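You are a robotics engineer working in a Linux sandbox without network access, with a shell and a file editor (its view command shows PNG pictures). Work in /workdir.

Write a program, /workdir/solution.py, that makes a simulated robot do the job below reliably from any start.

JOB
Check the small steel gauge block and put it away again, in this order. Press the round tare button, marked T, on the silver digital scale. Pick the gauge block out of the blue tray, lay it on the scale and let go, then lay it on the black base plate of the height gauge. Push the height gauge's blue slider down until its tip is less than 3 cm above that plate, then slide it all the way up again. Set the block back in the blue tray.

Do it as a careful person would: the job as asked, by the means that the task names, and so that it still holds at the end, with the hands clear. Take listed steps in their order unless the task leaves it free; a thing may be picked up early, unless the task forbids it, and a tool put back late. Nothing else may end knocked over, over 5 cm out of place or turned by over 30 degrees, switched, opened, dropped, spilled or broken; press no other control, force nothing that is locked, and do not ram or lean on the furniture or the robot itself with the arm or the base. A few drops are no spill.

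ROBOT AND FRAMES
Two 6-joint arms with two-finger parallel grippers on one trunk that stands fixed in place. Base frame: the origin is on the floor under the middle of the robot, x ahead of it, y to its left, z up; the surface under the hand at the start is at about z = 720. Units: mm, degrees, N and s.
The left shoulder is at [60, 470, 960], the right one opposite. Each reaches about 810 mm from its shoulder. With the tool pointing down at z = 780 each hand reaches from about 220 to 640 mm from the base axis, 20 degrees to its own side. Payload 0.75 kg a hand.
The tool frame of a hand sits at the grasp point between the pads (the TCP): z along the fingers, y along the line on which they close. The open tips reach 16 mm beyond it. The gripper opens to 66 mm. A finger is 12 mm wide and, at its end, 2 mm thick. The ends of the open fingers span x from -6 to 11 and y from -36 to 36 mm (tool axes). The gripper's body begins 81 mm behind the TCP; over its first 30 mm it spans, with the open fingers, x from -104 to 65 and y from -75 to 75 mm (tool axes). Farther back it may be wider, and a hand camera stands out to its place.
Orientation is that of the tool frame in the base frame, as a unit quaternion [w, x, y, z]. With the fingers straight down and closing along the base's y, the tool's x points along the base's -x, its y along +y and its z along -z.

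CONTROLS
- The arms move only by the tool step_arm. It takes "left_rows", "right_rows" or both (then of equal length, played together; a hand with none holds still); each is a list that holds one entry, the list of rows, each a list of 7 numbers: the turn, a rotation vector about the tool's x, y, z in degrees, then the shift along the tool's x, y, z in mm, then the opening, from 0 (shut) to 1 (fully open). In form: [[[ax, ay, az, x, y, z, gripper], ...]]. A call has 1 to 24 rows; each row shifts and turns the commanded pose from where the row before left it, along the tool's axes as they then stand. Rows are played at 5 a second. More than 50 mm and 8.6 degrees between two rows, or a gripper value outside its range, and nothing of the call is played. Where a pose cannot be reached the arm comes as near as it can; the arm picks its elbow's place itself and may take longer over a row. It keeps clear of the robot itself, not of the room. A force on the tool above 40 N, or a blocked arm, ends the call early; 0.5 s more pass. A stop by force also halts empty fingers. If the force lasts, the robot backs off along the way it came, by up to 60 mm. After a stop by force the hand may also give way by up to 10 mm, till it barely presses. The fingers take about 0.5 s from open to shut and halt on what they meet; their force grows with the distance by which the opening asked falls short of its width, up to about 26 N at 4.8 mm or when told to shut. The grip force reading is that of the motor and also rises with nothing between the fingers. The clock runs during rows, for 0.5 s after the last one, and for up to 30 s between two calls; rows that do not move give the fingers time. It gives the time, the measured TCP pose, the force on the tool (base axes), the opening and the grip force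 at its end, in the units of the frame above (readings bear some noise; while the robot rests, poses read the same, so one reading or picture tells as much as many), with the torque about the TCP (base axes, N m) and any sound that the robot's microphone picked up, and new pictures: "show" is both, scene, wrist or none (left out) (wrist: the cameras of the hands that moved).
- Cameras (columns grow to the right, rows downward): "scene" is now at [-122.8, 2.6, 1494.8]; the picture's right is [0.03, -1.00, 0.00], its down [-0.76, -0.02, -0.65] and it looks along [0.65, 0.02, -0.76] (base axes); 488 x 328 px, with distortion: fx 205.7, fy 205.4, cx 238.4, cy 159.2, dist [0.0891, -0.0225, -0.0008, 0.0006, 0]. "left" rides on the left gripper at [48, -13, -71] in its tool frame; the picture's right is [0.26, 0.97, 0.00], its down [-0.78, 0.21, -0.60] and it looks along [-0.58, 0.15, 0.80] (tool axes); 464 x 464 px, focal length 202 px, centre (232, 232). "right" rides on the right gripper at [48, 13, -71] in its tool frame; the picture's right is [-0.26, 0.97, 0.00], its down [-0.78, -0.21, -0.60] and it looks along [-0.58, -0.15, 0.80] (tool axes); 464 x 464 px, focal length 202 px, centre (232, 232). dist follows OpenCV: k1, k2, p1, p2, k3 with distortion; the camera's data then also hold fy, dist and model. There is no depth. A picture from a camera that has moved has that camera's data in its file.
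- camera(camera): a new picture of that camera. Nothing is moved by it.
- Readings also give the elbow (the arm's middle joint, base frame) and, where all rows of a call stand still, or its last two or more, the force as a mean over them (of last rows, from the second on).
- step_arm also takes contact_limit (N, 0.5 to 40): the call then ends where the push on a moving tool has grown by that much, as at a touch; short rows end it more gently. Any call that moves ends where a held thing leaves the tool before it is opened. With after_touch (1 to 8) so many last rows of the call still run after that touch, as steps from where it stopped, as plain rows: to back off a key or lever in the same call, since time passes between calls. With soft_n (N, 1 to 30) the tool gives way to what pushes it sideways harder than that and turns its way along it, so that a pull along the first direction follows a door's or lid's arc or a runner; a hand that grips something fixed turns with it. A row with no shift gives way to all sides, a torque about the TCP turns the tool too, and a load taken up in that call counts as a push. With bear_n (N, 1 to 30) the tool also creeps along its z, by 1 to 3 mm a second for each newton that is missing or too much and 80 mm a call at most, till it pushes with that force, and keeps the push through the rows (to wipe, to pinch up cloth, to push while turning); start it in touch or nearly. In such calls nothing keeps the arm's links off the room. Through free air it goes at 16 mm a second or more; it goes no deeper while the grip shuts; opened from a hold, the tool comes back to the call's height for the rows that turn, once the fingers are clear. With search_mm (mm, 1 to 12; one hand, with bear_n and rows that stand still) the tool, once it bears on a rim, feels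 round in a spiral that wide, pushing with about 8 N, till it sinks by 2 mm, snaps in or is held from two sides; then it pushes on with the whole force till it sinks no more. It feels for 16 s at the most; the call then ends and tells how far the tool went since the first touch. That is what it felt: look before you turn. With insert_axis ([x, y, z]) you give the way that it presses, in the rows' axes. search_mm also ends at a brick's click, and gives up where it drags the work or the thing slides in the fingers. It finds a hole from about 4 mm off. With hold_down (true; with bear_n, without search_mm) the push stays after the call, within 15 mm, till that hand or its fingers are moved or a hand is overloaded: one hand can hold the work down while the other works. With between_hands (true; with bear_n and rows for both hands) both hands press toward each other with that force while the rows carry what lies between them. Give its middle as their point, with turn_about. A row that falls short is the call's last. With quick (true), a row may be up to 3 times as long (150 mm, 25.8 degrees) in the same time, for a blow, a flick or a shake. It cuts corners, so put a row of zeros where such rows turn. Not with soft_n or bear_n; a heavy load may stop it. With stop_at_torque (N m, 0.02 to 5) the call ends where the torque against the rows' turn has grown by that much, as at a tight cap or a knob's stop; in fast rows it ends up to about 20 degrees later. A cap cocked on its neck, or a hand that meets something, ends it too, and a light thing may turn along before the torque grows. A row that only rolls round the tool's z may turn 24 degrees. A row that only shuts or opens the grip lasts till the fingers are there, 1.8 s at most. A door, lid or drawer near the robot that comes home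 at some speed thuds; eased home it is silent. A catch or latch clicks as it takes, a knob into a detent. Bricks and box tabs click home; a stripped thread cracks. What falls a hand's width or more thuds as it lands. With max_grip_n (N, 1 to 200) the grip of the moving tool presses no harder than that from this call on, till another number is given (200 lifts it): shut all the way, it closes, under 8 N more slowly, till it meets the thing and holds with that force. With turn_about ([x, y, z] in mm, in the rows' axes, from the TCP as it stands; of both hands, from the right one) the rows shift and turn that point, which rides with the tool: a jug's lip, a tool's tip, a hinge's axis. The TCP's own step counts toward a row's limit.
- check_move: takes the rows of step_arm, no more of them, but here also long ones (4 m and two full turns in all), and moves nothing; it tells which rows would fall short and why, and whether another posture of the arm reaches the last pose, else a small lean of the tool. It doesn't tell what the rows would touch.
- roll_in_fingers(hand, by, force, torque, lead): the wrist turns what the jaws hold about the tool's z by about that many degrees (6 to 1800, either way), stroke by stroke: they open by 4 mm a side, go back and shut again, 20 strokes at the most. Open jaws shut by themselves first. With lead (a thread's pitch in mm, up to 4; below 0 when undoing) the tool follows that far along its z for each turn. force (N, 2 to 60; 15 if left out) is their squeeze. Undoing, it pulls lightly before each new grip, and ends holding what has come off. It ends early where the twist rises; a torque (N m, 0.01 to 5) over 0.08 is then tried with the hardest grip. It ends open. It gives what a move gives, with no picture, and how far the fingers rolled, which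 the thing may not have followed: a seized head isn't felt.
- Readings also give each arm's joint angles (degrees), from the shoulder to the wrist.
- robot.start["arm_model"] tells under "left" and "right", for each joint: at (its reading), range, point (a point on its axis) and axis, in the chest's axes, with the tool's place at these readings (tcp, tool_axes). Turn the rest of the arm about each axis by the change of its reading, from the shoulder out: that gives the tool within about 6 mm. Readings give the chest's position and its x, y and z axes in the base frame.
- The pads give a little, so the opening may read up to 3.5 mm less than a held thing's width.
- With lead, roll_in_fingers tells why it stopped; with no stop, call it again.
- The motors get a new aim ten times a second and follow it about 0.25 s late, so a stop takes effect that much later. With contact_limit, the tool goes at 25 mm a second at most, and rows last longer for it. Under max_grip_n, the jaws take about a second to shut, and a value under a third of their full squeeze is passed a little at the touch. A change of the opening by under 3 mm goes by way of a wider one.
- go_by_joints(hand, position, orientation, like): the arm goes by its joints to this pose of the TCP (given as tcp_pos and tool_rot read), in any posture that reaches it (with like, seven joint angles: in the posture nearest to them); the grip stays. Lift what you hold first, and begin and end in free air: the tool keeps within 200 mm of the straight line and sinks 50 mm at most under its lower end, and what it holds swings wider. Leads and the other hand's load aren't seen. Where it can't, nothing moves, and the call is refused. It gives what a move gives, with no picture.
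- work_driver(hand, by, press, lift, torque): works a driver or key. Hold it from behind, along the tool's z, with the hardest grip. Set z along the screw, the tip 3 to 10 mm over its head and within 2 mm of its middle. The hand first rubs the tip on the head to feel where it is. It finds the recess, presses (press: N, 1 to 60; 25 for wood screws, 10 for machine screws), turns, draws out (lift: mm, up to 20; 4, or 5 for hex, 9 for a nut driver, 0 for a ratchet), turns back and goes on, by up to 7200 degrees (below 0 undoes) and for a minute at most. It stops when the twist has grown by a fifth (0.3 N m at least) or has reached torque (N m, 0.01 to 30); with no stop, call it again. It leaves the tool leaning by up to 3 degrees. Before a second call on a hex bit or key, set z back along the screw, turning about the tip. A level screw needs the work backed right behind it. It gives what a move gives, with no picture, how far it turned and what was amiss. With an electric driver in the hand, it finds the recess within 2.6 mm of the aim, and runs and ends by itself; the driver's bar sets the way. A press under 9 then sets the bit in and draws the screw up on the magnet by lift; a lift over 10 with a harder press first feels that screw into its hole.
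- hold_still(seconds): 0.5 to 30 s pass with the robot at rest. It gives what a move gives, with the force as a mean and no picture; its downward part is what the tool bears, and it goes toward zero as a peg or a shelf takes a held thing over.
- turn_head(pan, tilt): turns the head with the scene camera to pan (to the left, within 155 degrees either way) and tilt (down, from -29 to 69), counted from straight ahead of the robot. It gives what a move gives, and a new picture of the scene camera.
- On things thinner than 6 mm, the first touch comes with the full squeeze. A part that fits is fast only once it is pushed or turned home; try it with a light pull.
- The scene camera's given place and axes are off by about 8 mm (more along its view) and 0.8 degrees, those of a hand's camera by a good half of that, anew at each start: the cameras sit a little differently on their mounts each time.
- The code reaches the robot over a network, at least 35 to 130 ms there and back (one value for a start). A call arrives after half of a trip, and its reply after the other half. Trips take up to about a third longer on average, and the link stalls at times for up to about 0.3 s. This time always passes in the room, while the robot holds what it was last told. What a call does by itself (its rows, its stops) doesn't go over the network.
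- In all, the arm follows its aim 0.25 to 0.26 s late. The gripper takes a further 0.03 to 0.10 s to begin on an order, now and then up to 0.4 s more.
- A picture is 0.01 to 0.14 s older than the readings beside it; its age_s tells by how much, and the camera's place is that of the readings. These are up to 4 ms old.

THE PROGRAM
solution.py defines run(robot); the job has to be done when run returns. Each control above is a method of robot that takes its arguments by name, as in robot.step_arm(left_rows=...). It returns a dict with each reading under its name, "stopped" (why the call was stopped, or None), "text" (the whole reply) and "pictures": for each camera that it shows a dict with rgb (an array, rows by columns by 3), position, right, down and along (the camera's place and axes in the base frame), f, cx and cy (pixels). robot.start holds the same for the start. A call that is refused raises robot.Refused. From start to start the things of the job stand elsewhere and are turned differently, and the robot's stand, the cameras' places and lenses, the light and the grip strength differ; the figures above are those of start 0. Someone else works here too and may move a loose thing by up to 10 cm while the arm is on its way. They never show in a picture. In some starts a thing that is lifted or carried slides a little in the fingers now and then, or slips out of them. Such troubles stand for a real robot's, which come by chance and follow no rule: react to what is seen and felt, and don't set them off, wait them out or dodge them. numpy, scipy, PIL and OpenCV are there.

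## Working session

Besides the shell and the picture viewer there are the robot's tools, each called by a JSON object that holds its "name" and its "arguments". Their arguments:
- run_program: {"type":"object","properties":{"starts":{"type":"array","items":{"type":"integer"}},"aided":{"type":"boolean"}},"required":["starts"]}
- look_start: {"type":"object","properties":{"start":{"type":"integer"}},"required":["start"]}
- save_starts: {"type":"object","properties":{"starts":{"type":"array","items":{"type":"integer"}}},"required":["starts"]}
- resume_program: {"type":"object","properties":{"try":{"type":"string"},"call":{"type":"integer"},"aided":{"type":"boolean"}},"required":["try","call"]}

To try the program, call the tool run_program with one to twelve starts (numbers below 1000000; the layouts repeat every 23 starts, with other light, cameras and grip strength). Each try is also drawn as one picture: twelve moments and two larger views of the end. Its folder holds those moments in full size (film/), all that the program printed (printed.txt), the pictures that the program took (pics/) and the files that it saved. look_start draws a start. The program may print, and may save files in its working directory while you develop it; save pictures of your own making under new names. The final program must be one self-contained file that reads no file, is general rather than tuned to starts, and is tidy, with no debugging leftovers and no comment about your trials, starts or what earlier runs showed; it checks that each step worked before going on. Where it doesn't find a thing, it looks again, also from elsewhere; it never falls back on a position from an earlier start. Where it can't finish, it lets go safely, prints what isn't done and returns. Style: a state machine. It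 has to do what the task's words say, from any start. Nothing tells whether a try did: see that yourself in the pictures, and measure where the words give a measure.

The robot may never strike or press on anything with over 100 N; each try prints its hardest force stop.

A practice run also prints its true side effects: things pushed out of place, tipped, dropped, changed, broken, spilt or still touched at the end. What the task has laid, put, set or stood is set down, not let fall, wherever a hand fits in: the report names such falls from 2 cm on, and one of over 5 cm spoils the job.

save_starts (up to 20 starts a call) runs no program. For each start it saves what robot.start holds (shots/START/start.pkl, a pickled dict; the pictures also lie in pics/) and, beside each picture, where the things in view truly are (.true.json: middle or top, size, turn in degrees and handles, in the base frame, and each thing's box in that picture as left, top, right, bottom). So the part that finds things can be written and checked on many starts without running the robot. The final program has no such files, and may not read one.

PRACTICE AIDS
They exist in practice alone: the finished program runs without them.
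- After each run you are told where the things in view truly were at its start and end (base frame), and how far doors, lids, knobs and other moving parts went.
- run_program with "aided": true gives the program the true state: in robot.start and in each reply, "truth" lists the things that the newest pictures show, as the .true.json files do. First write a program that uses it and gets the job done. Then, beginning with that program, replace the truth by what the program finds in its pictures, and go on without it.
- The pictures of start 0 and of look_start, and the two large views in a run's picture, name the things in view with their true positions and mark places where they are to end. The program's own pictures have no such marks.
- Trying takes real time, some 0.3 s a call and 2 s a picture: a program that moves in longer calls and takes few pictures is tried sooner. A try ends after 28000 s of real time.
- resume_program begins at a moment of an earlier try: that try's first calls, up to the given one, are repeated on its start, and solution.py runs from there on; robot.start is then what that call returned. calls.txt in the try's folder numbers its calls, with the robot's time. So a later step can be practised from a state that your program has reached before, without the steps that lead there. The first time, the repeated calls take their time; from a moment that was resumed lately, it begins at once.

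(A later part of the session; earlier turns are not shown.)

```bash
cd /workdir; cat src/a_head.py src/b_models.py src/h_bench.py
```

```text
"""Tare the scale, weigh and gauge the steel block, and put it back in its tray.

Things are found by fitting wire models of them to the edges in the pictures.  The same fit
tells how the hand really lies to the bench, so the arms' soft joints are made up for at each
look.  Poses are chosen by reach and clearance, and a state machine runs and checks the steps.
"""
import collections
import contextlib
import copy
import enum
import functools
import itertools
import math

import cv2
import numpy as np
from scipy.spatial.transform import Rotation

BENCH = 720.0
EX, EY, EZ = np.eye(3)


# ---------------------------------------------------------------- geometry

def turn(vector):
    """Rotation matrix of a rotation vector in degrees."""
    return cv2.Rodrigues(np.radians(np.asarray(vector, float)))[0]


def turn_vector(rot):
    return Rotation.from_matrix(rot).as_rotvec(degrees=True)


def yawed(angle):
    return turn(angle * EZ)


def wrap(angle, period=360.0):
    return (angle + period / 2) % period - period / 2


def nearest_rotation(matrix):
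    u, _, v = np.linalg.svd(matrix)
    return u @ v


def norm(vector):
    return float(np.linalg.norm(vector))


def span(reach, step):
    return np.arange(-int(reach / step), int(reach / step) + 1) * float(step)


def stages(start, end, step):
    return np.linspace(start, end, 1 + math.ceil(abs(end - start) / step))[1:]


def grid(*axes):
    return np.array(list(itertools.product(*axes)), float)


def axes_of(picture):
    return np.array([picture["right"], picture["down"], picture["along"]], float).T


class Pose:
    """Place and turn of a tool."""

    def __init__(self, place, rot):
        self.place = np.array(place, float)
        self.rot = rot

    def to_world(self, local):
        return np.asarray(local) @ self.rot.T + self.place

    def to_local(self, points):
        return (np.asarray(points) - self.place) @ self.rot

    def shifted(self, vector):
        return Pose(self.place + vector, self.rot)

    def raised(self, height):
        return self.shifted(height * EZ)

    def backed(self, distance):
        return self.shifted(-distance * self.rot[:, 2])

    def line_to(self, other, step, degrees=7.0):
        """Evenly spaced poses on the straight way to another one."""
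        shift, twist = other.place - self.place, turn_vector(other.rot @ self.rot.T)
        count = max(1, math.ceil(norm(shift) / step), math.ceil(norm(twist) / degrees))
        return [Pose(self.place + shift * i / count, turn(twist * i / count) @ self.rot) for i in range(1, count + 1)]


# ---------------------------------------------------------------- models of the things

# What sets the inside of an outline off from its outside: weights of (light, blue, green).
ANY, BLUE, DARK, PALE = range(4)
CONTRAST = [None, (0, 1, 0), (-0.6, 0, 0), (0.1, -0.7, 0)]
EDGE = np.dtype([("at", "3f4"), ("along", "3f4"), ("out", "3f4"), ("face1", "3f4"), ("face2", "3f4"),
                 ("kind", "i4"), ("flat", "?"), ("slides", "?")])


def edge_points(at, along, out, face1, face2, kind, flat=False):
    edges = np.zeros(len(at), EDGE)
    for name, value in zip(EDGE.names, (at, along, out, face1, face2, kind, flat)):
        edges[name] = value
    return edges


def rounded(centre, u, v, half_u, half_v, radius, step):
    """Points and outward directions round a rectangle with rounded corners."""
    points, outs = [], []
    for a, b, half_a, half_b in ((u, v, half_u, half_v), (v, -u, half_v, half_u),
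                                 (-u, -v, half_u, half_v), (-v, u, half_v, half_u)):
        count = round(2 * (half_b - radius) / step)
        for i in range(count):
            points.append(a * half_a + b * (half_b - radius) * ((2 * i + 1) / count - 1))
            outs.append(a)
        count = round(math.pi / 2 * radius / step)
        for i in range(count):
            angle = (i + 0.5) / count * math.pi / 2
            outs.append(a * math.cos(angle) + b * math.sin(angle))
            points.append(a * (half_a - radius) + b * (half_b - radius) + radius * outs[-1])
    return np.add(centre, points), np.array(outs)


def mark(centre, u, v, half_u, half_v, radius, kind, step):
    """The outline of something printed on a face."""
    at, out = rounded(centre, u, v, half_u, half_v, radius, step)
    face = np.cross(u, v)
    return edge_points(at, np.cross(face, out), out, face, face, kind, True)


def rim(centre, half_x, half_y, radius, kind, step, up=1):
    """The level edge round the top (up 1) or the foot (up -1) of a body."""
    at, out = rounded(centre, EX, EY, half_x, half_y, radius, step)
    return edge_points(at, np.cross(EZ, out), out + up * EZ, out, up * EZ, kind)


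def cuboid(centre, half, kind, step):
    parts = [rim(np.add(centre, up * half[2] * EZ), half[0], half[1], 0, kind, step, up) for up in (1, -1)]
    count = round(2 * half[2] / step)
    for sx, sy in itertools.product((1, -1), repeat=2):
        at = [np.add(centre, np.multiply(half, (sx, sy, (2 * i + 1) / count - 1))) for i in range(count)]
        if at:
            parts.append(edge_points(at, EZ, sx * EX + sy * EY, sx * EX, sy * EY, kind))
    return np.concatenate(parts)


def sliding(edges):
    edges["slides"] = True
    return edges


class Model:
    """Edges, solid boxes (centre, half size, slides) and plain faces (points, surface) of a thing."""

    def __init__(self, edges, boxes, faces=(), symmetry=360, error=0.0):
        self.edges = np.concatenate(edges)
        self.boxes = boxes
        self.faces = faces
        self.symmetry = symmetry
        self.error = error


class Thing:
    """A model standing level at a place; travel is how far its sliding part is down."""

    def __init__(self, model, x, y, yaw, z=BENCH, travel=0.0):
        self.model = model
        self.place = np.array([x, y, z], float)
        self.yaw = yaw
        self.travel = travel
        self.score = self.seen = self.evidence = 0.0

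    def moved(self, dx=0.0, dy=0.0, dyaw=0.0, dtravel=0.0):
        return Thing(self.model, self.place[0] + dx, self.place[1] + dy, self.yaw + dyaw,
                     self.place[2], self.travel + dtravel)

    def to_world(self, local):
        return np.asarray(local) @ yawed(self.yaw).T + self.place

    def to_local(self, points):
        return (points - self.place) @ yawed(self.yaw)

    def edge_places(self):
        edges = self.model.edges
        return edges["at"] - np.outer(edges["slides"], self.travel * EZ)

    def boxes(self):
        for centre, half, slides in self.model.boxes:
            yield np.subtract(centre, slides * self.travel * EZ), np.array(half, float)

    def distance(self, points):
        """Distance of each point from the solid parts, below 0 inside."""
        local = self.to_local(points)
        nearest = np.full(local.shape[:-1], np.inf)
        for centre, half in self.boxes():
            gap = np.abs(local - centre) - half
            outside = np.linalg.norm(np.maximum(gap, 0), axis=-1)
            nearest = np.minimum(nearest, outside + np.minimum(gap.max(-1), 0))
        return nearest

    def hides(self, points, eye):
        """Which points have a solid part between them and the eye."""
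        start = self.to_local(points)
        way = self.to_local(eye) - start
        way[np.abs(way) < 1e-6] = 1e-6
        hidden = np.zeros(len(points), bool)
        for centre, half in self.boxes():
            half = np.maximum(half - 1.5, 0.3)
            low, high = (centre - half - start) / way, (centre + half - start) / way
            enter, leave = np.minimum(low, high).max(1), np.maximum(low, high).min(1)
            hidden |= (enter < leave) & (enter < 1) & (enter * np.linalg.norm(way, axis=1) > 4)
        return hidden



TRAY_FLOOR, TRAY_RIM, PAN_TOP, PLATE_TOP = 4.0, 35.0, 18.0, 40.0
BUTTON = np.array([-86.0, -55.3, 21.0])
TAB, TAB_HALF = np.array([62.0, -50.0, 192.0]), (13.0, 13.5, 6.0)
TIP, STROKE = np.array([8.0, 0.0, 130.0]), 90.0

TRAY = Model(
    [rim((0, 0, TRAY_RIM), 72.5, 57, 8.5, BLUE, 7), rim((0, 0, 1), 70.8, 55.2, 7.5, BLUE, 9, -1)],
    [((s * 71, 0, 17.5), (1.5, 57.5, 17.5), 0) for s in (1, -1)]
    + [((0, s * 56, 17.5), (72.5, 1.5, 17.5), 0) for s in (1, -1)] + [((0, 0, 2), (72, 57, 2), 0)],
    [(grid((-50, 0, 50), (-38, 38), [25]), "blue plastic")], 180)
SCALE = Model(
    [rim((0, 0, 17.5), 110, 84.8, 20.3, ANY, 11), mark((-86.2, 0, PAN_TOP), EX, EY, 12.1, 30.5, 0, ANY, 6.2),
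     mark(BUTTON - 2 * EZ, EX, EY, 9, 9, 9, DARK, 3.5)],
    [((0, 0, 9), (110, 85, 9), 0)],
    [(grid((-48, -10, 30, 70), (-55, 0, 55), [PAN_TOP]), "steel")])
GAUGE = Model(
    [cuboid((0, 0, 20), (90, 85, 20), ANY, 13.1), rim((67.7, 0, 52.7), 20, 29, 0, DARK, 8),
     rim((67.7, 0, PLATE_TOP), 20, 29, 0, DARK, 8, -1), cuboid((66.3, 0, 162), (5.2, 12, 108), ANY, 13)[-68:],
     cuboid((66.3, 0, 277), (10, 16, 1.8), DARK, 8), sliding(cuboid((62, 0, 193), (19, 32.8, 29), BLUE, 7)),
     sliding(mark((41.5, 0, 198.8), EZ, EY, 10.4, 27.7, 0, PALE, 5)), sliding(cuboid(TAB, TAB_HALF, ANY, 6))],
    [((0, 0, 20), (90, 85, 20), 0), ((67.7, 0, 46), (20, 29, 6), 0), ((66.3, 0, 160), (5.2, 12, 119), 0),
     ((62, 0, 193), (19, 32.8, 29), 1), ((22, 0, 168), (22, 5, 5), 1), ((8, 0, 148), (4, 4, 18), 1),
     (TAB, TAB_HALF, 1)],
    [(grid((-60, -25, 10), (-55, 0, 55), [PLATE_TOP]), "stone")], error=1.0)


def block_model(half):
    centre = half[2] * EZ
    top = grid((-0.65, -0.35, 0.35, 0.65), (-0.45, 0, 0.45), [2]) * half
    model = Model([cuboid(centre, half, ANY, 2.5)], [(centre, half, 0)], [(top, "polish")], symmetry=180)
    model.half = np.array(half)
    return model


BLOCK = block_model((17.5, 10, 4.5))
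BLOCK_LIES = [BLOCK, block_model((17.5, 4.5, 10)), block_model((10, 4.5, 17.5))]
MODELS = {"tray": TRAY, "scale": SCALE, "gauge": GAUGE}
# Where a block can lie on each thing: middle and half size of the whole top, and of the part meant for it.
TOPS = {"tray": ((0, 0, TRAY_FLOOR), (66, 51)), "scale": ((0, 0, PAN_TOP), (106, 81)),
        "gauge": ((0, 0, PLATE_TOP), (90, 85))}
BEDS = {"tray": TOPS["tray"], "scale": ((18, 0, PAN_TOP), (70, 73)), "gauge": ((-27, 0, PLATE_TOP), (60, 75))}


# ---------------------------------------------------------------- what is known of the bench

FINE = (9, 6, 4, 3, 2, 1.5)
SURE = 0.42


def plane(reach, step):
    return grid(span(reach, step), span(reach, step), [0])


def best_fit(view, tries, spread, level_spread, reaches, others=()):
    """The best (thing, level) that these tries lead to, or (None, None); a steep level is less likely."""
    fits = [view.fit([guess], [spread], level, level_spread, reaches, others) for guess, level in tries]
    return max(((things[0], level) for things, level in fits), default=(None, None),
               key=lambda fit: fit[0].evidence - (norm(fit[1][:2]) / 60) ** 2)


def head_view(picture):
    """The view of the head camera, blind where the robot's own platform is."""
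    eye = np.array(picture["position"], float)
    view = View(picture, axes_of(picture), eye, eye)
    corners = view.pixels(grid((-100, 182), (-620, 620), [835]))
    view.clear &= cv2.fillConvexPoly(np.zeros(view.clear.shape, np.uint8), cv2.convexHull(corners.astype(np.int32)), 1) == 0
    return view


class Bench:
    """The things as last seen, and the block with the name of what it lies on."""

    def __init__(self):
        self.things = {}
        self.block, self.support = None, "tray"
        self.mistakes = collections.defaultdict(list)

    def all(self, but=None):
        return [thing for name, thing in self.things.items() if name != but]

    def trust(self, name, thing):
        """Lowered for each time that the named thing was taken to be there, and was not."""
        return 0.85 ** sum(norm(place - thing.place) < 25 for place in self.mistakes[name])

    def update(self, name, thing):
        if name == self.support and self.block:
            old = self.things[name]
            x, y, z = thing.to_world(old.to_local(self.block.place))
            self.block = Thing(self.block.model, x, y, self.block.yaw + thing.yaw - old.yaw, z)
        self.things[name] = thing

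    def overview(self, view, name):
        """The best match for a thing on the whole bench, facing the robot and clear of the others; or None."""
        shifts = grid(np.arange(170, 850, 14), span(750, 14), [0])
        guess = Thing(MODELS[name], 0, 0, 0, travel=self.things[name].travel if name in self.things else 0)
        for other in self.all(but=name):
            shifts = shifts[other.distance(guess.place + shifts) > 40]
        found = []
        for guess, level in view.search(guess, shifts, span(90, 7.5), [view.level], 2, 20, by_surface=True):
            (thing,), level = view.fit([guess], [(20, 20, 10, 5)], level, (0.5, 0.5, 8), (4, 3, 2, 1.5, 1))
            thing.score = view.proof(thing, level) * self.trust(name, thing)
            found.append(thing)
        return max(found, key=lambda thing: thing.score, default=None)

    def survey(self, view, name):
        """Find a thing near where it was, and the view's level with it; tells whether it was found."""
        guess, others = self.things[name], self.all(but=name)
        like_before, any_level = view.level + plane(3, 3), grid(span(6, 3), span(6, 3), (0, 8))
        tries = [(guess, view.level)]
        for reach, angle, levels in ((42, 6, like_before), (42, 6, any_level), (140, 30, like_before)):
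            tries += view.search(guess, plane(reach, 6), span(angle, 5), levels, 4, 5)
            best, level = best_fit(view, tries, (30, 30, 8, 4), (4, 4, 12), FINE, others)
            if best.score > SURE + 0.06:
                break
            tries = [(best, level)]
        if best.score < SURE or best.seen < 0.15:
            return False
        found = {name: best}
        for other in [key for key in self.things if key != name]:
            tries = view.search(self.things[other], plane(54, 6), span(4, 4), [level], 4, 3)
            thing, _ = best_fit(view, tries, (20, 20, 5, 0), (3, 3, 6), FINE, list(found.values()))
            if thing and thing.score > SURE and thing.seen > 0.25:
                found[other] = thing
        things, view.level = view.fit(list(found.values()), [(15, 15, 3, 0)] * len(found), level, (4, 4, 12), FINE[1:])
        if things[0].score < best.score - 0.1:
            found, things, view.level = {name: best}, [best], level
        for key, thing in zip(found, things):
            self.update(key, thing)
        return True

    def track(self, view, thing, reach):
        """The thing found again within reach of where it was, and the view's level with it; or None."""
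        tries = view.search(thing, plane(reach, 2), span(8, 4), [view.level], 2, 4) + [(thing, view.level)]
        others = [other for other in self.all() if other is not thing]
        found, level = best_fit(view, tries, (8, 8, 5, 0), (0.7, 0.7, 4), FINE[2:], others)
        if found.score < 0.34 or found.evidence < 0.04 or norm(found.place - thing.place) > reach + 2:
            return None
        view.level = level
        return found

    def measure_slider(self, view):
        """How far the slider is down, from the view of the gauge; None if it doesn't show."""
        gauge = self.things["gauge"]
        guesses = [gauge.moved(dtravel=travel - gauge.travel) for travel in np.arange(-3, STROKE + 4, 3)]
        guesses.sort(key=lambda guess: -view.rate(guess, plane(8, 2), view.level, 3).max())
        tilts = view.level + grid(span(4, 2), span(4, 2), [0])
        tries = [(guess, view.level) for guess in guesses[:3]]
        tries += [t for guess in guesses[:2] for t in view.search(guess, plane(12, 3), span(3, 3), tilts, 3, 2)]
        found, level = best_fit(view, tries, (10, 10, 4, 6), (3, 3, 6), FINE[1:])
        if found.score < SURE:
            return None
        view.level = level
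        self.update("gauge", found)
        return found.travel

    def spot_block(self, view, centre, reach):
        """The clearest block within reach of a place, lying on anything in any way, and its support."""
        found = []
        for support, model in itertools.product([*self.things, None], BLOCK_LIES):
            guess = Thing(model, centre[0], centre[1], 0, BENCH + (TOPS[support][0][2] if support else 0))
            shifts = plane(reach, 3)
            shifts = shifts[self.lies_on(support, guess.place + shifts)]
            if not len(shifts):
                continue
            likelihood = (1 if model is BLOCK else 0.85) * (1 if support else 0.9)
            for guess, level in view.search(guess, shifts, np.arange(0, 180, 10), [view.level], 2, 6, by_surface=True):
                (block,), level = view.fit([guess], [(5, 5, 8, 0)], level, (0, 0, 2), FINE[2:], self.all())
                block.score = view.proof(block, level, self.all()) * likelihood * self.trust("block", block)
                found.append((block, support))
        return max((pair for pair in found if pair[0].score > SURE), key=lambda pair: pair[0].score, default=(None, None))

    def find_block(self, view, centre):
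        """Look for the block where it was, which needs little proof, and else all about; tells whether it shows."""
        rest = view.apart_from(self.all())
        block, support = self.block and self.track(rest, self.block, 14), self.support
        if block and not (block.evidence > 0.07 and rest.likeness(block)[0] > 0.4 and self.lies_on(support, block.place)):
            block = None
        if block is None or rest.proof(block, rest.level, self.all()) < 0.5:
            other, its_support = self.spot_block(rest, centre, 130 if self.block else 180)
            if other and (block is None or other.evidence > block.evidence + 0.08):
                block, support = other, its_support
        if block:
            self.block, self.support, view.level = block, support, rest.level
        return block is not None

    def lies_on(self, support, places, areas=TOPS):
        if support is None:
            return np.all([thing.distance(places + 2 * EZ) > 4 for thing in self.all()], axis=0)
        centre, half = areas[support]
        return (np.abs(self.things[support].to_local(places) - centre)[..., :2] < half).all(-1)
```

```bash
cd /workdir; cat src/d_vision.py src/e_camera.py src/f_arm.py
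```

```text
# ---------------------------------------------------------------- vision

CHANCE = 0.2
BINS = 16
DIRECTIONS = [(math.cos(2 * math.pi * i / BINS), math.sin(2 * math.pi * i / BINS)) for i in range(BINS)]


def stroke(cos, sin, half):
    """A line kernel."""
    way = np.rint([half * cos, half * sin]).astype(int)
    return cv2.line(np.zeros((2 * half + 1,) * 2, np.uint8), tuple(half - way), tuple(half + way), 1)


def strength(across, along, kind):
    """How much of an edge of that kind the steps in (light, blue, green) make, from 0 to 1."""
    if kind == ANY:
        across, along = (np.sqrt(a[0] ** 2 + 1.7 * a[1] ** 2 + 4 * a[2] ** 2) for a in (across, along))
    else:
        across, along = (sum(w * c for w, c in zip(CONTRAST[kind], a) if w) for a in (across, along))
    step = np.maximum(across - 0.8 * np.abs(along) - 0.008, 0)
    return step / (step + 0.035)


def ramp(value, zero, one):
    return np.clip((value - zero) / (one - zero), 0, 1)


class View:
    """A picture with its camera; level holds the turns about x and y and the rise that set it right."""

    def __init__(self, picture, rot, eye, pivot, blind=None):
        rgb = np.asarray(picture["rgb"])
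        self.f = float(picture["f"])
        self.centre = np.array([picture["cx"] - 0.5, picture["cy"] - 0.5])
        if "dist" in picture:
            lens = np.array([[self.f, 0, self.centre[0]], [0, picture.get("fy", self.f), self.centre[1]], [0, 0, 1]])
            ideal = lens.copy()
            ideal[1, 1] = self.f
            rgb = cv2.undistort(rgb, lens, np.asarray(picture["dist"], float), None, ideal)
        self.rgb = rgb
        self.height, self.width = rgb.shape[:2]
        red, green, blue = cv2.split(np.log(cv2.GaussianBlur(rgb.astype(np.float32), (0, 0), 0.7) + 12))
        chroma = [cv2.GaussianBlur(c, (0, 0), 0.7) for c in (blue - red, green - (red + blue) / 2)]
        self.channels = [(red + green + blue) / 3] + chroma
        self.gx = np.array([cv2.Sobel(c, cv2.CV_32F, 1, 0, scale=1 / 8) for c in self.channels])
        self.gy = np.array([cv2.Sobel(c, cv2.CV_32F, 0, 1, scale=1 / 8) for c in self.channels])
        self.clear = np.zeros((self.height, self.width), bool)
        self.clear[3:-3, 3:-3] = True
        if blind is not None:
            self.clear &= ~blind
        self.rot, self.eye, self.pivot = rot, eye, pivot
        self.level = np.zeros(3)
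        self.strengths, self.maps = None, {}

    def camera(self, level=None):
        level = self.level if level is None else level
        tip = turn([level[0], level[1], 0])
        return tip @ self.rot, self.pivot + tip @ (self.eye - self.pivot) + level[2] * EZ

    def pixels(self, points, level=None):
        rot, eye = self.camera(level)
        local = (points - eye) @ rot
        return self.f * local[..., :2] / np.maximum(local[..., 2:], 1) + self.centre

    def sample(self, image, pixels):
        col, row = np.rint(np.clip(pixels, 0, [self.width - 1, self.height - 1])).astype(int).T
        return image[row, col].T

    def shows(self, pixels):
        return self.sample(self.clear, pixels)

    def telling(self):
        """The pixels that can tell of an edge: in sight, and not washed out by glare."""
        light = self.channels[0]
        glare = light > max(np.percentile(light, 99.5) - 0.035, math.log(215))
        return self.clear & (cv2.erode(glare.astype(np.uint8), np.ones((5, 5))) == 0)

    def apart_from(self, things):
        """The same view, in which the edges of these things tell of nothing else."""
        taken = np.zeros(self.clear.shape, np.uint8)
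        for thing in things:
            index = self.matches(thing, None, [other for other in things if other is not thing], 1.0)[0]
            middles = thing.to_world(thing.edge_places()[index])
            ways = 5 * thing.model.edges["along"][index] @ yawed(thing.yaw).T
            for middle, way in zip(middles, ways):
                start, end = np.rint(self.pixels(np.array([middle - way, middle + way]))).astype(int).tolist()
                cv2.line(taken, start, end, 1, round(2 + 2.5 * self.f / norm(middle - self.eye)))
        other = copy.copy(self)
        other.telling, other.maps = self.telling & (taken == 0), {}
        return other

    def sight(self, thing, shifts, level=None, keep=slice(None)):
        """For each shift of the thing and each edge point: pixel, outward normal, kind, facing."""
        rot, eye = self.camera(level)
        edges = thing.model.edges[keep]
        into = (yawed(thing.yaw).T @ rot).astype(np.float32)
        at = (thing.edge_places()[keep] @ into + (thing.place - eye) @ rot).astype(np.float32)
        shifts = (shifts @ rot).astype(np.float32)

        def dot(vectors):
            return shifts @ vectors.T + (at * vectors).sum(1)

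        along = edges["along"] @ into
        x, y, z = (shifts[:, None, i] + at[:, i] for i in range(3))
        side = np.sign(dot(np.cross(edges["out"] @ into, along)))
        normal_x = side * (along[:, 1] * z - along[:, 2] * y)
        normal_y = side * (along[:, 2] * x - along[:, 0] * z)
        front1, front2 = dot(edges["face1"] @ into) < 0, dot(edges["face2"] @ into) < 0
        kind = np.where(edges["flat"] | (front1 != front2), edges["kind"], ANY)
        zoom = self.f / np.maximum(z, 1)
        centre = self.centre.astype(np.float32)
        return x * zoom + centre[0], y * zoom + centre[1], normal_x, normal_y, kind, (front1 | front2) & (z > 15)

    def strength_maps(self, slack):
        """Edge strength by kind and direction, as found within slack pixels; -1 where blind."""
        if self.strengths is None:
            self.strengths = np.empty((len(CONTRAST), BINS, self.height, self.width), np.float32)
            for i, (cos, sin) in enumerate(DIRECTIONS):
                across, along = -(cos * self.gx + sin * self.gy), cos * self.gy - sin * self.gx
                smear = stroke(-sin, cos, 2)
                for kind in range(len(CONTRAST)):
                    found = strength(across, along, kind) * self.clear
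                    self.strengths[kind, i] = cv2.filter2D(found, -1, smear / smear.sum())
        if slack not in self.maps:
            self.maps[slack] = np.array([[np.where(self.telling, cv2.dilate(found, stroke(*way, slack)), -1)
                                          for found, way in zip(kind, DIRECTIONS)] for kind in self.strengths])
        return self.maps[slack]

    def surfaces(self):
        """How much each pixel looks like each kind of surface, with the room taken as grey."""
        light, blue, green = (c - np.median(c[self.clear]) for c in self.channels)
        slope = np.hypot(self.gx[0], self.gy[0])
        plain = ramp(slope, 0.09, 0.04) * ramp(np.abs(blue), 0.28, 0.16)
        return {"blue plastic": ramp(blue, 0.16, 0.28) * ramp(green, -0.045, -0.025),
                "steel": plain * ramp(light, -0.55, -0.1), "stone": plain * ramp(light, 0.7, 0.35),
                "polish": ramp(slope, 0.2, 0.08) * ramp(green, 0.07, 0.04) * ramp(blue, -0.6, -0.4)}

    def likeness(self, thing, shifts=np.zeros((1, 3))):
        """How far the thing's plain faces look as they should, at each shift."""
        result = np.ones(len(shifts))
        for points, surface in thing.model.faces:
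            pixels = self.pixels(thing.to_world(points) + shifts[:, None])
            shown = self.shows(pixels)
            result *= (self.sample(self.surfaces[surface], pixels) * shown).sum(1) / np.maximum(shown.sum(1), 3)
        return result

    def rate(self, thing, shifts, level, slack):
        """Mean edge strength of the thing at each shift, lowered where some of it is out of sight."""
        keep = slice(None, None, 1 + len(thing.model.edges) // 130)
        col, row, normal_x, normal_y, kind, facing = self.sight(thing, shifts, level, keep)
        direction = np.rint(np.arctan2(normal_y, normal_x) * (BINS / 2 / math.pi)).astype(np.int32) % BINS
        col = np.clip(col + 0.5, 0, self.width - 1).astype(np.int32)
        row = np.clip(row + 0.5, 0, self.height - 1).astype(np.int32)
        found = self.strength_maps(slack).ravel()[((kind * BINS + direction) * self.height + row) * self.width + col]
        seen = facing & (found >= 0)
        return (found * seen).sum(1) / (0.4 * seen.sum(1) + 0.6 * facing.sum(1) + 0.08 * seen.shape[1])

    def search(self, guess, shifts, turns, levels, slack, count, by_surface=False):
        """The likeliest few (thing, level) among these shifts and turns of a guess and these levels."""
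        tries = list(itertools.product(turns, levels))
        rates = np.array([self.rate(guess.moved(dyaw=angle), shifts, level, slack) for angle, level in tries])
        if by_surface:
            rates *= np.array([self.likeness(guess.moved(dyaw=angle), shifts) for angle, _ in tries])
        apart = 0.1 * np.ptp(guess.model.edges["at"][:, :2], axis=0).max()
        found = []
        while len(found) < count and rates.max() > 0:
            i, j = np.unravel_index(rates.argmax(), rates.shape)
            angle, level = tries[i]
            found.append((guess.moved(shifts[j, 0], shifts[j, 1], angle), level))
            alike = [abs(wrap(a - angle, guess.model.symmetry)) < 15 and norm(lv - level) < 0.1 for a, lv in tries]
            rates[np.ix_(alike, np.linalg.norm(shifts - shifts[j], axis=1) < apart)] = 0
        return found

    def edges_near(self, pixels, normals, grain, kinds, reach):
        """For each point the strongest edge within reach grains along its normal, and its strength."""
        steps = span(reach + 1, 0.5)
        tangents = normals[:, ::-1] * [-1, 1]
        line = pixels[:, None] + steps[None, :, None] * (grain * normals)[:, None]
        lines = [(line + aside * tangents[:, None]).astype(np.float32) for aside in (-1.5, 0, 1.5)]
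        gx, gy = (np.array([sum(cv2.remap(c, at, None, cv2.INTER_LINEAR) for at in lines) / 3 for c in slope])
                  for slope in (self.gx, self.gy))
        across, along = -(normals[:, :1] * gx + normals[:, 1:] * gy), normals[:, :1] * gy - normals[:, 1:] * gx
        found = self.shows(line).astype(float)
        for kind in set(kinds):
            found[kinds == kind] *= strength(across[:, kinds == kind], along[:, kinds == kind], kind)
        left, mid, right = found[:, :-2], found[:, 1:-1], found[:, 2:]
        peak = mid * (mid >= left) * (mid >= right)
        best = (np.arange(len(pixels)), (peak * np.exp(-0.5 * (steps[1:-1] / reach) ** 2)).argmax(1))
        finer = 0.25 * (right - left)[best] / np.maximum((2 * mid - left - right)[best], 1e-6)
        return pixels + (steps[1:-1][best[1]] + np.clip(finer, -0.25, 0.25))[:, None] * grain * normals, peak[best]

    def matches(self, thing, level, others, reach):
        """The thing's edge points in sight: index, normal per grain, matching pixel, strength.

        A grain is a pixel, or close by as many pixels as the model's own error makes.
        """
        col, row, normal_x, normal_y, kind, facing = (a[0] for a in self.sight(thing, np.zeros((1, 3)), level))
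        pixels, normals = np.stack([col, row], 1), np.stack([normal_x, normal_y], 1)
        points, eye = thing.to_world(thing.edge_places()), self.camera(level)[1]
        index = np.flatnonzero(facing & self.sample(self.telling, pixels))
        for other in [thing] + others:
            index = index[~other.hides(points[index], eye)]
        normals = normals[index] / np.maximum(np.linalg.norm(normals[index], axis=1, keepdims=True), 1e-9)
        if not len(index):
            return index, normals, normals, np.zeros(0)
        grain = np.maximum(thing.model.error * self.f / np.linalg.norm(points[index] - eye, axis=1, keepdims=True), 1)
        return (index, normals / grain) + self.edges_near(pixels[index], normals, grain, kind[index], reach)

    def fit(self, guesses, spreads, level, level_spread, reaches, others=()):
        """Fit things (x, y, yaw, travel) and the level together; returns both, with scores."""
        spread = np.concatenate([level_spread, *spreads]) + 1e-3
        change = np.r_[level - self.level, np.zeros(4 * len(guesses))]

        def moved(change):
            return [g.moved(*change[3 + 4 * i:7 + 4 * i]) for i, g in enumerate(guesses)], self.level + change[:3]

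        def match_all(reach):
            things, level = moved(change)
            return [self.matches(t, level, [o for o in things if o is not t] + list(others), reach) for t in things]

        for reach in reaches:
            found = match_all(reach)

            def misses(change):
                things, level = moved(change)
                return np.concatenate([((self.pixels(t.to_world(t.edge_places()[index]), level) - to) * normals).sum(1)
                                       for t, (index, normals, to, _) in zip(things, found)])

            miss = misses(change)
            slopes = np.array([(misses(change + 0.01 * e) - miss) / 0.01 for e in np.eye(len(change))]).T
            step = robust_step(miss, slopes, np.concatenate([f[3] for f in found]), reach, change, spread)
            change = change + step
        things, level = moved(change)
        for thing, (index, _, _, found) in zip(things, match_all(1.0)):
            thing.seen = len(index) / len(thing.model.edges)
            thing.score = found.sum() / (len(index) + 0.04 * len(thing.model.edges))
            thing.evidence = (found - CHANCE).sum() / len(thing.model.edges)
        return things, level

    def proof(self, thing, level, others=()):
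        """A stricter score, for wide searches: each side of the thing must show, and its faces look right."""
        index, _, _, found = self.matches(thing, level, list(others), 1.0)
        out = thing.model.edges["out"][index]
        sides = np.rint(np.arctan2(out[:, 1], out[:, 0]) / (math.pi / 2)).astype(int) % 4
        counts = np.bincount(sides, minlength=4)
        weights = np.minimum(counts, 10) + 1e-6
        mean = np.exp(np.average(np.log(np.bincount(sides, found, 4) / np.maximum(counts, 1) + 0.05), weights=weights))
        share = len(index) / max(self.sight(thing, np.zeros((1, 3)), level)[-1].sum(), 1)
        return (mean - 0.05) * math.sqrt(share) * self.likeness(thing)[0]


def robust_step(miss, slopes, trust, reach, change, spread):
    """A least-squares step that discounts stray edges and is held back by the prior spreads."""
    step = np.zeros(len(change))
    for width in (0.8, 0.5, 0.35, 0.35):
        weight = 0.5 * trust / (1 + ((miss + slopes @ step) / (width * reach + 0.2)) ** 2) ** 2 / max(1, reach / 3)
        normal = slopes.T @ (slopes * weight[:, None]) + np.diag(spread ** -2.0)
        step = -np.linalg.solve(normal, slopes.T @ (weight * miss) + change / spread ** 2)
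    return step



# ---------------------------------------------------------------- the hand cameras

def finger_outline(width, eye):
    """The outline of both fingers as a hand camera sees it, in the tool frame."""
    parts = []
    for side in (1, -1):
        corners = np.array([(-16.1, 4.2, -30), (-0.5, 0, 16), (10, 0, 16), (15.5, 15.7, -15)])
        corners = (corners + (width / 2 + 0.15) * EY) * (1, side, 1)
        for start, end, count in zip(corners, corners[1:], (16, 5, 12)):
            at = start + np.outer((np.arange(count) + 0.5) / count, end - start)
            parts.append(edge_points(at, (end - start) / norm(end - start), at - corners.mean(0),
                                     eye - at, eye - at, DARK, True))
    return Model(parts, [])


class Mount:
    """Where a camera sits on its hand, in the tool frame."""

    FINGER_HULLS = ([(-1, -1, 17), (11, -1, 17), (11, 3, 17), (-26, 4, -55), (-26, 30, -55), (19, 22, -28), (19, 3, -28)],
                    [(19, 3, -24), (19, 28, -24), (26, 3, -42), (26, 32, -42), (-26, 4, -55), (-26, 32, -55),
                     (-26, 4, -80), (-26, 32, -80), (22, 4, -78), (22, 32, -78)])

    def __init__(self, picture, pose):
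        self.rot = nearest_rotation(pose.rot.T @ axes_of(picture))
        self.eye = pose.to_local(picture["position"])
        self.given = self.rot, self.eye, self.eye
        self.score = 0.0

    def measure(self, picture, width):
        """Take the camera's turn and place from the open fingers, if this picture shows them best."""
        view = View(picture, *self.given)
        guess = Thing(finger_outline(width, view.eye), 0, 0, 0, 0)
        shifts = grid(span(12, 1.5), span(12, 1.5), [0])
        tries = view.search(guess, shifts, [0], grid([0], [0], span(12, 3)), 3, 8)
        fits = [view.fit([g], [(6, 6, 0.4, 0)], level, (0.4, 0.4, 6), (5, 3, 2, 1.5, 1.5)) for g, level in tries]
        (fingers,), level = max(fits, key=lambda fit: fit[0][0].score, default=([guess], None))
        if fingers.score > max(self.score, 0.4):
            rot, eye = view.camera(level)
            self.rot, self.eye, self.score = yawed(-fingers.yaw) @ rot, fingers.to_local(eye), fingers.score

    def blind(self, picture, width, laden):
        """The pixels that the fingers and their load cover."""
        hulls = [(np.array(hull) + width / 2 * EY) * (1, side, 1) for hull in self.FINGER_HULLS for side in (1, -1)]
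        if laden:
            hulls.append(PAD + grid((-22, 22), (-width / 2 - 2, width / 2 + 2), (-14, 14)))
        mask = np.zeros(np.shape(picture["rgb"])[:2], np.uint8)
        for hull in hulls:
            local = (hull - self.eye) @ self.rot
            pixels = picture["f"] * local[:, :2] / np.maximum(local[:, 2:], 2) + (picture["cx"], picture["cy"])
            cv2.fillConvexPoly(mask, cv2.convexHull(pixels.astype(np.int32)), 1)
        return cv2.dilate(mask, np.ones((5, 5))) > 0


# ---------------------------------------------------------------- reach and clearance

UPPER_ARM, FOREARM, HAND_LENGTH, FULL_OPENING = 305.8, 300.0, 199.8, 66.0
TOOL_ON_WRIST = np.array([[0, 0, 1], [0, 1, 0], [-1, 0, 0]], float)
PAD = np.array([4.7, 0, 12.0])
FINGERTIP = np.array([4.7, 0, 16.0])
TIP_CORNERS = np.array([(-0.5, 0, 16), (10.2, 0, 16)])
PLATFORM = Thing(Model([np.zeros(0, EDGE)], [((-125, 0, 420), (300, 620, 415), 0)]), 0, 0, 0, 0)
CLUTTER_TOP = BENCH + 32


def pointing(heading, tilt, roll=0):
    """Tool axes with the fingers down, then swung out by tilt toward the heading."""
    return yawed(heading) @ turn(-tilt * EY) @ np.diag([-1.0, 1, -1]) @ yawed(roll)


@functools.lru_cache(maxsize=None)
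def hand_points(opening):
    """Points all over the outside of a hand, in the tool frame."""
    sections = np.array([[(-0.5, 0, 16), (-0.5, 2, 16), (10, 0, 16), (10, 2, 16)],
                         [(-19, 4, -38), (-19, 22, -38), (22, 3, -38), (22, 27, -38)],
                         [(-26, 4, -80), (-26, 32, -80), (26, 4, -80), (26, 32, -80)]])
    finger = np.vstack([*np.linspace(sections[0], sections[1], 7), *np.linspace(sections[1], sections[2], 4)[1:]])
    finger = finger + opening / 2 * EY
    return np.vstack([finger, finger * (1, -1, 1), grid((38, 52, 65), (-25, 0, 25), (-58, -75, -95)),
                      grid(span(34, 17), span(75, 15), [-81]), grid((-34, 34), span(75, 25), [-111]),
                      grid((-104, -87, -70, -52), span(34, 17), [-100]), grid([-104], (-30, 0, 30), (-130, -160)),
                      grid((-45, 45), (-45, 45), (-140, -170, -200, -230))])


def clearances(points, things, floor):
    return np.min([points[:, 2] - floor] + [thing.distance(points) for thing in [PLATFORM, *things]], axis=0)


class Arm:
    """Joints here are heading, slopes of upper arm and forearm, and the wrist's twist, bend and roll."""

    def __init__(self, side):
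        self.shoulder = np.array([60.0, 470.0 if side == "left" else -470.0, 960.0])

    def joints(self, pose):
        way = pose.backed(HAND_LENGTH).place - self.shoulder
        reach = norm(way)
        heading, slope = math.degrees(math.atan2(way[1], way[0])), math.degrees(math.asin(way[2] / reach))
        above, below = (math.degrees(math.acos(np.clip((a * a + reach * reach - b * b) / (2 * a * reach), -1, 1)))
                        for a, b in ((UPPER_ARM, FOREARM), (FOREARM, UPPER_ARM)))
        hand = turn((slope - below) * EY) @ yawed(-heading) @ pose.rot @ TOOL_ON_WRIST.T
        wrist = (math.atan2(hand[1, 0], -hand[2, 0]), math.acos(np.clip(hand[0, 0], -1, 1)),
                 math.atan2(hand[0, 1], hand[0, 2]))
        return np.array([heading, slope + above, slope - below, *np.degrees(wrist)])

    def elbow_and_wrist(self, joints):
        elbow = self.shoulder + UPPER_ARM * yawed(joints[0]) @ turn(-joints[1] * EY) @ EX
        return elbow, elbow + FOREARM * yawed(joints[0]) @ turn(-joints[2] * EY) @ EX

    def pose(self, joints):
        heading, _, slope, twist, bend, roll = joints
        rot = yawed(heading) @ turn(-slope * EY) @ turn(twist * EX) @ turn(bend * EY) @ turn(roll * EX)
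        return Pose(self.elbow_and_wrist(joints)[1] + HAND_LENGTH * rot[:, 0], rot @ TOOL_ON_WRIST)

    @staticmethod
    def spare(joints):
        """Degrees left to the nearest joint limit or straight joint."""
        heading, upper, fore, twist, bend, roll = joints
        return min(130 - abs(heading), upper - 9.5, (upper - fore - 20) / 2, 155 - upper + fore,
                   170 - abs(twist), bend - 12, 123 - bend, 170 - abs(roll))

    def swing(self, start, end, step):
        """Poses from one to another with all joints turning evenly."""
        first, last = self.joints(start), self.joints(end)
        count = max(len(start.line_to(end, 0.8 * step)), math.ceil(np.abs(last - first).max() / 6))
        return [self.pose(joints) for joints in np.linspace(first, last, count + 1)[1:]]

    def within_reach(self, pose):
        """The pose drawn in level toward the shoulder as far as needed."""
        way = pose.backed(HAND_LENGTH).place - self.shoulder
        excess = norm(way[:2]) - math.sqrt(max(565 ** 2 - way[2] ** 2, 0))
        return pose.shifted(-max(excess, 0) * way * (1, 1, 0) / norm(way[:2]))
```

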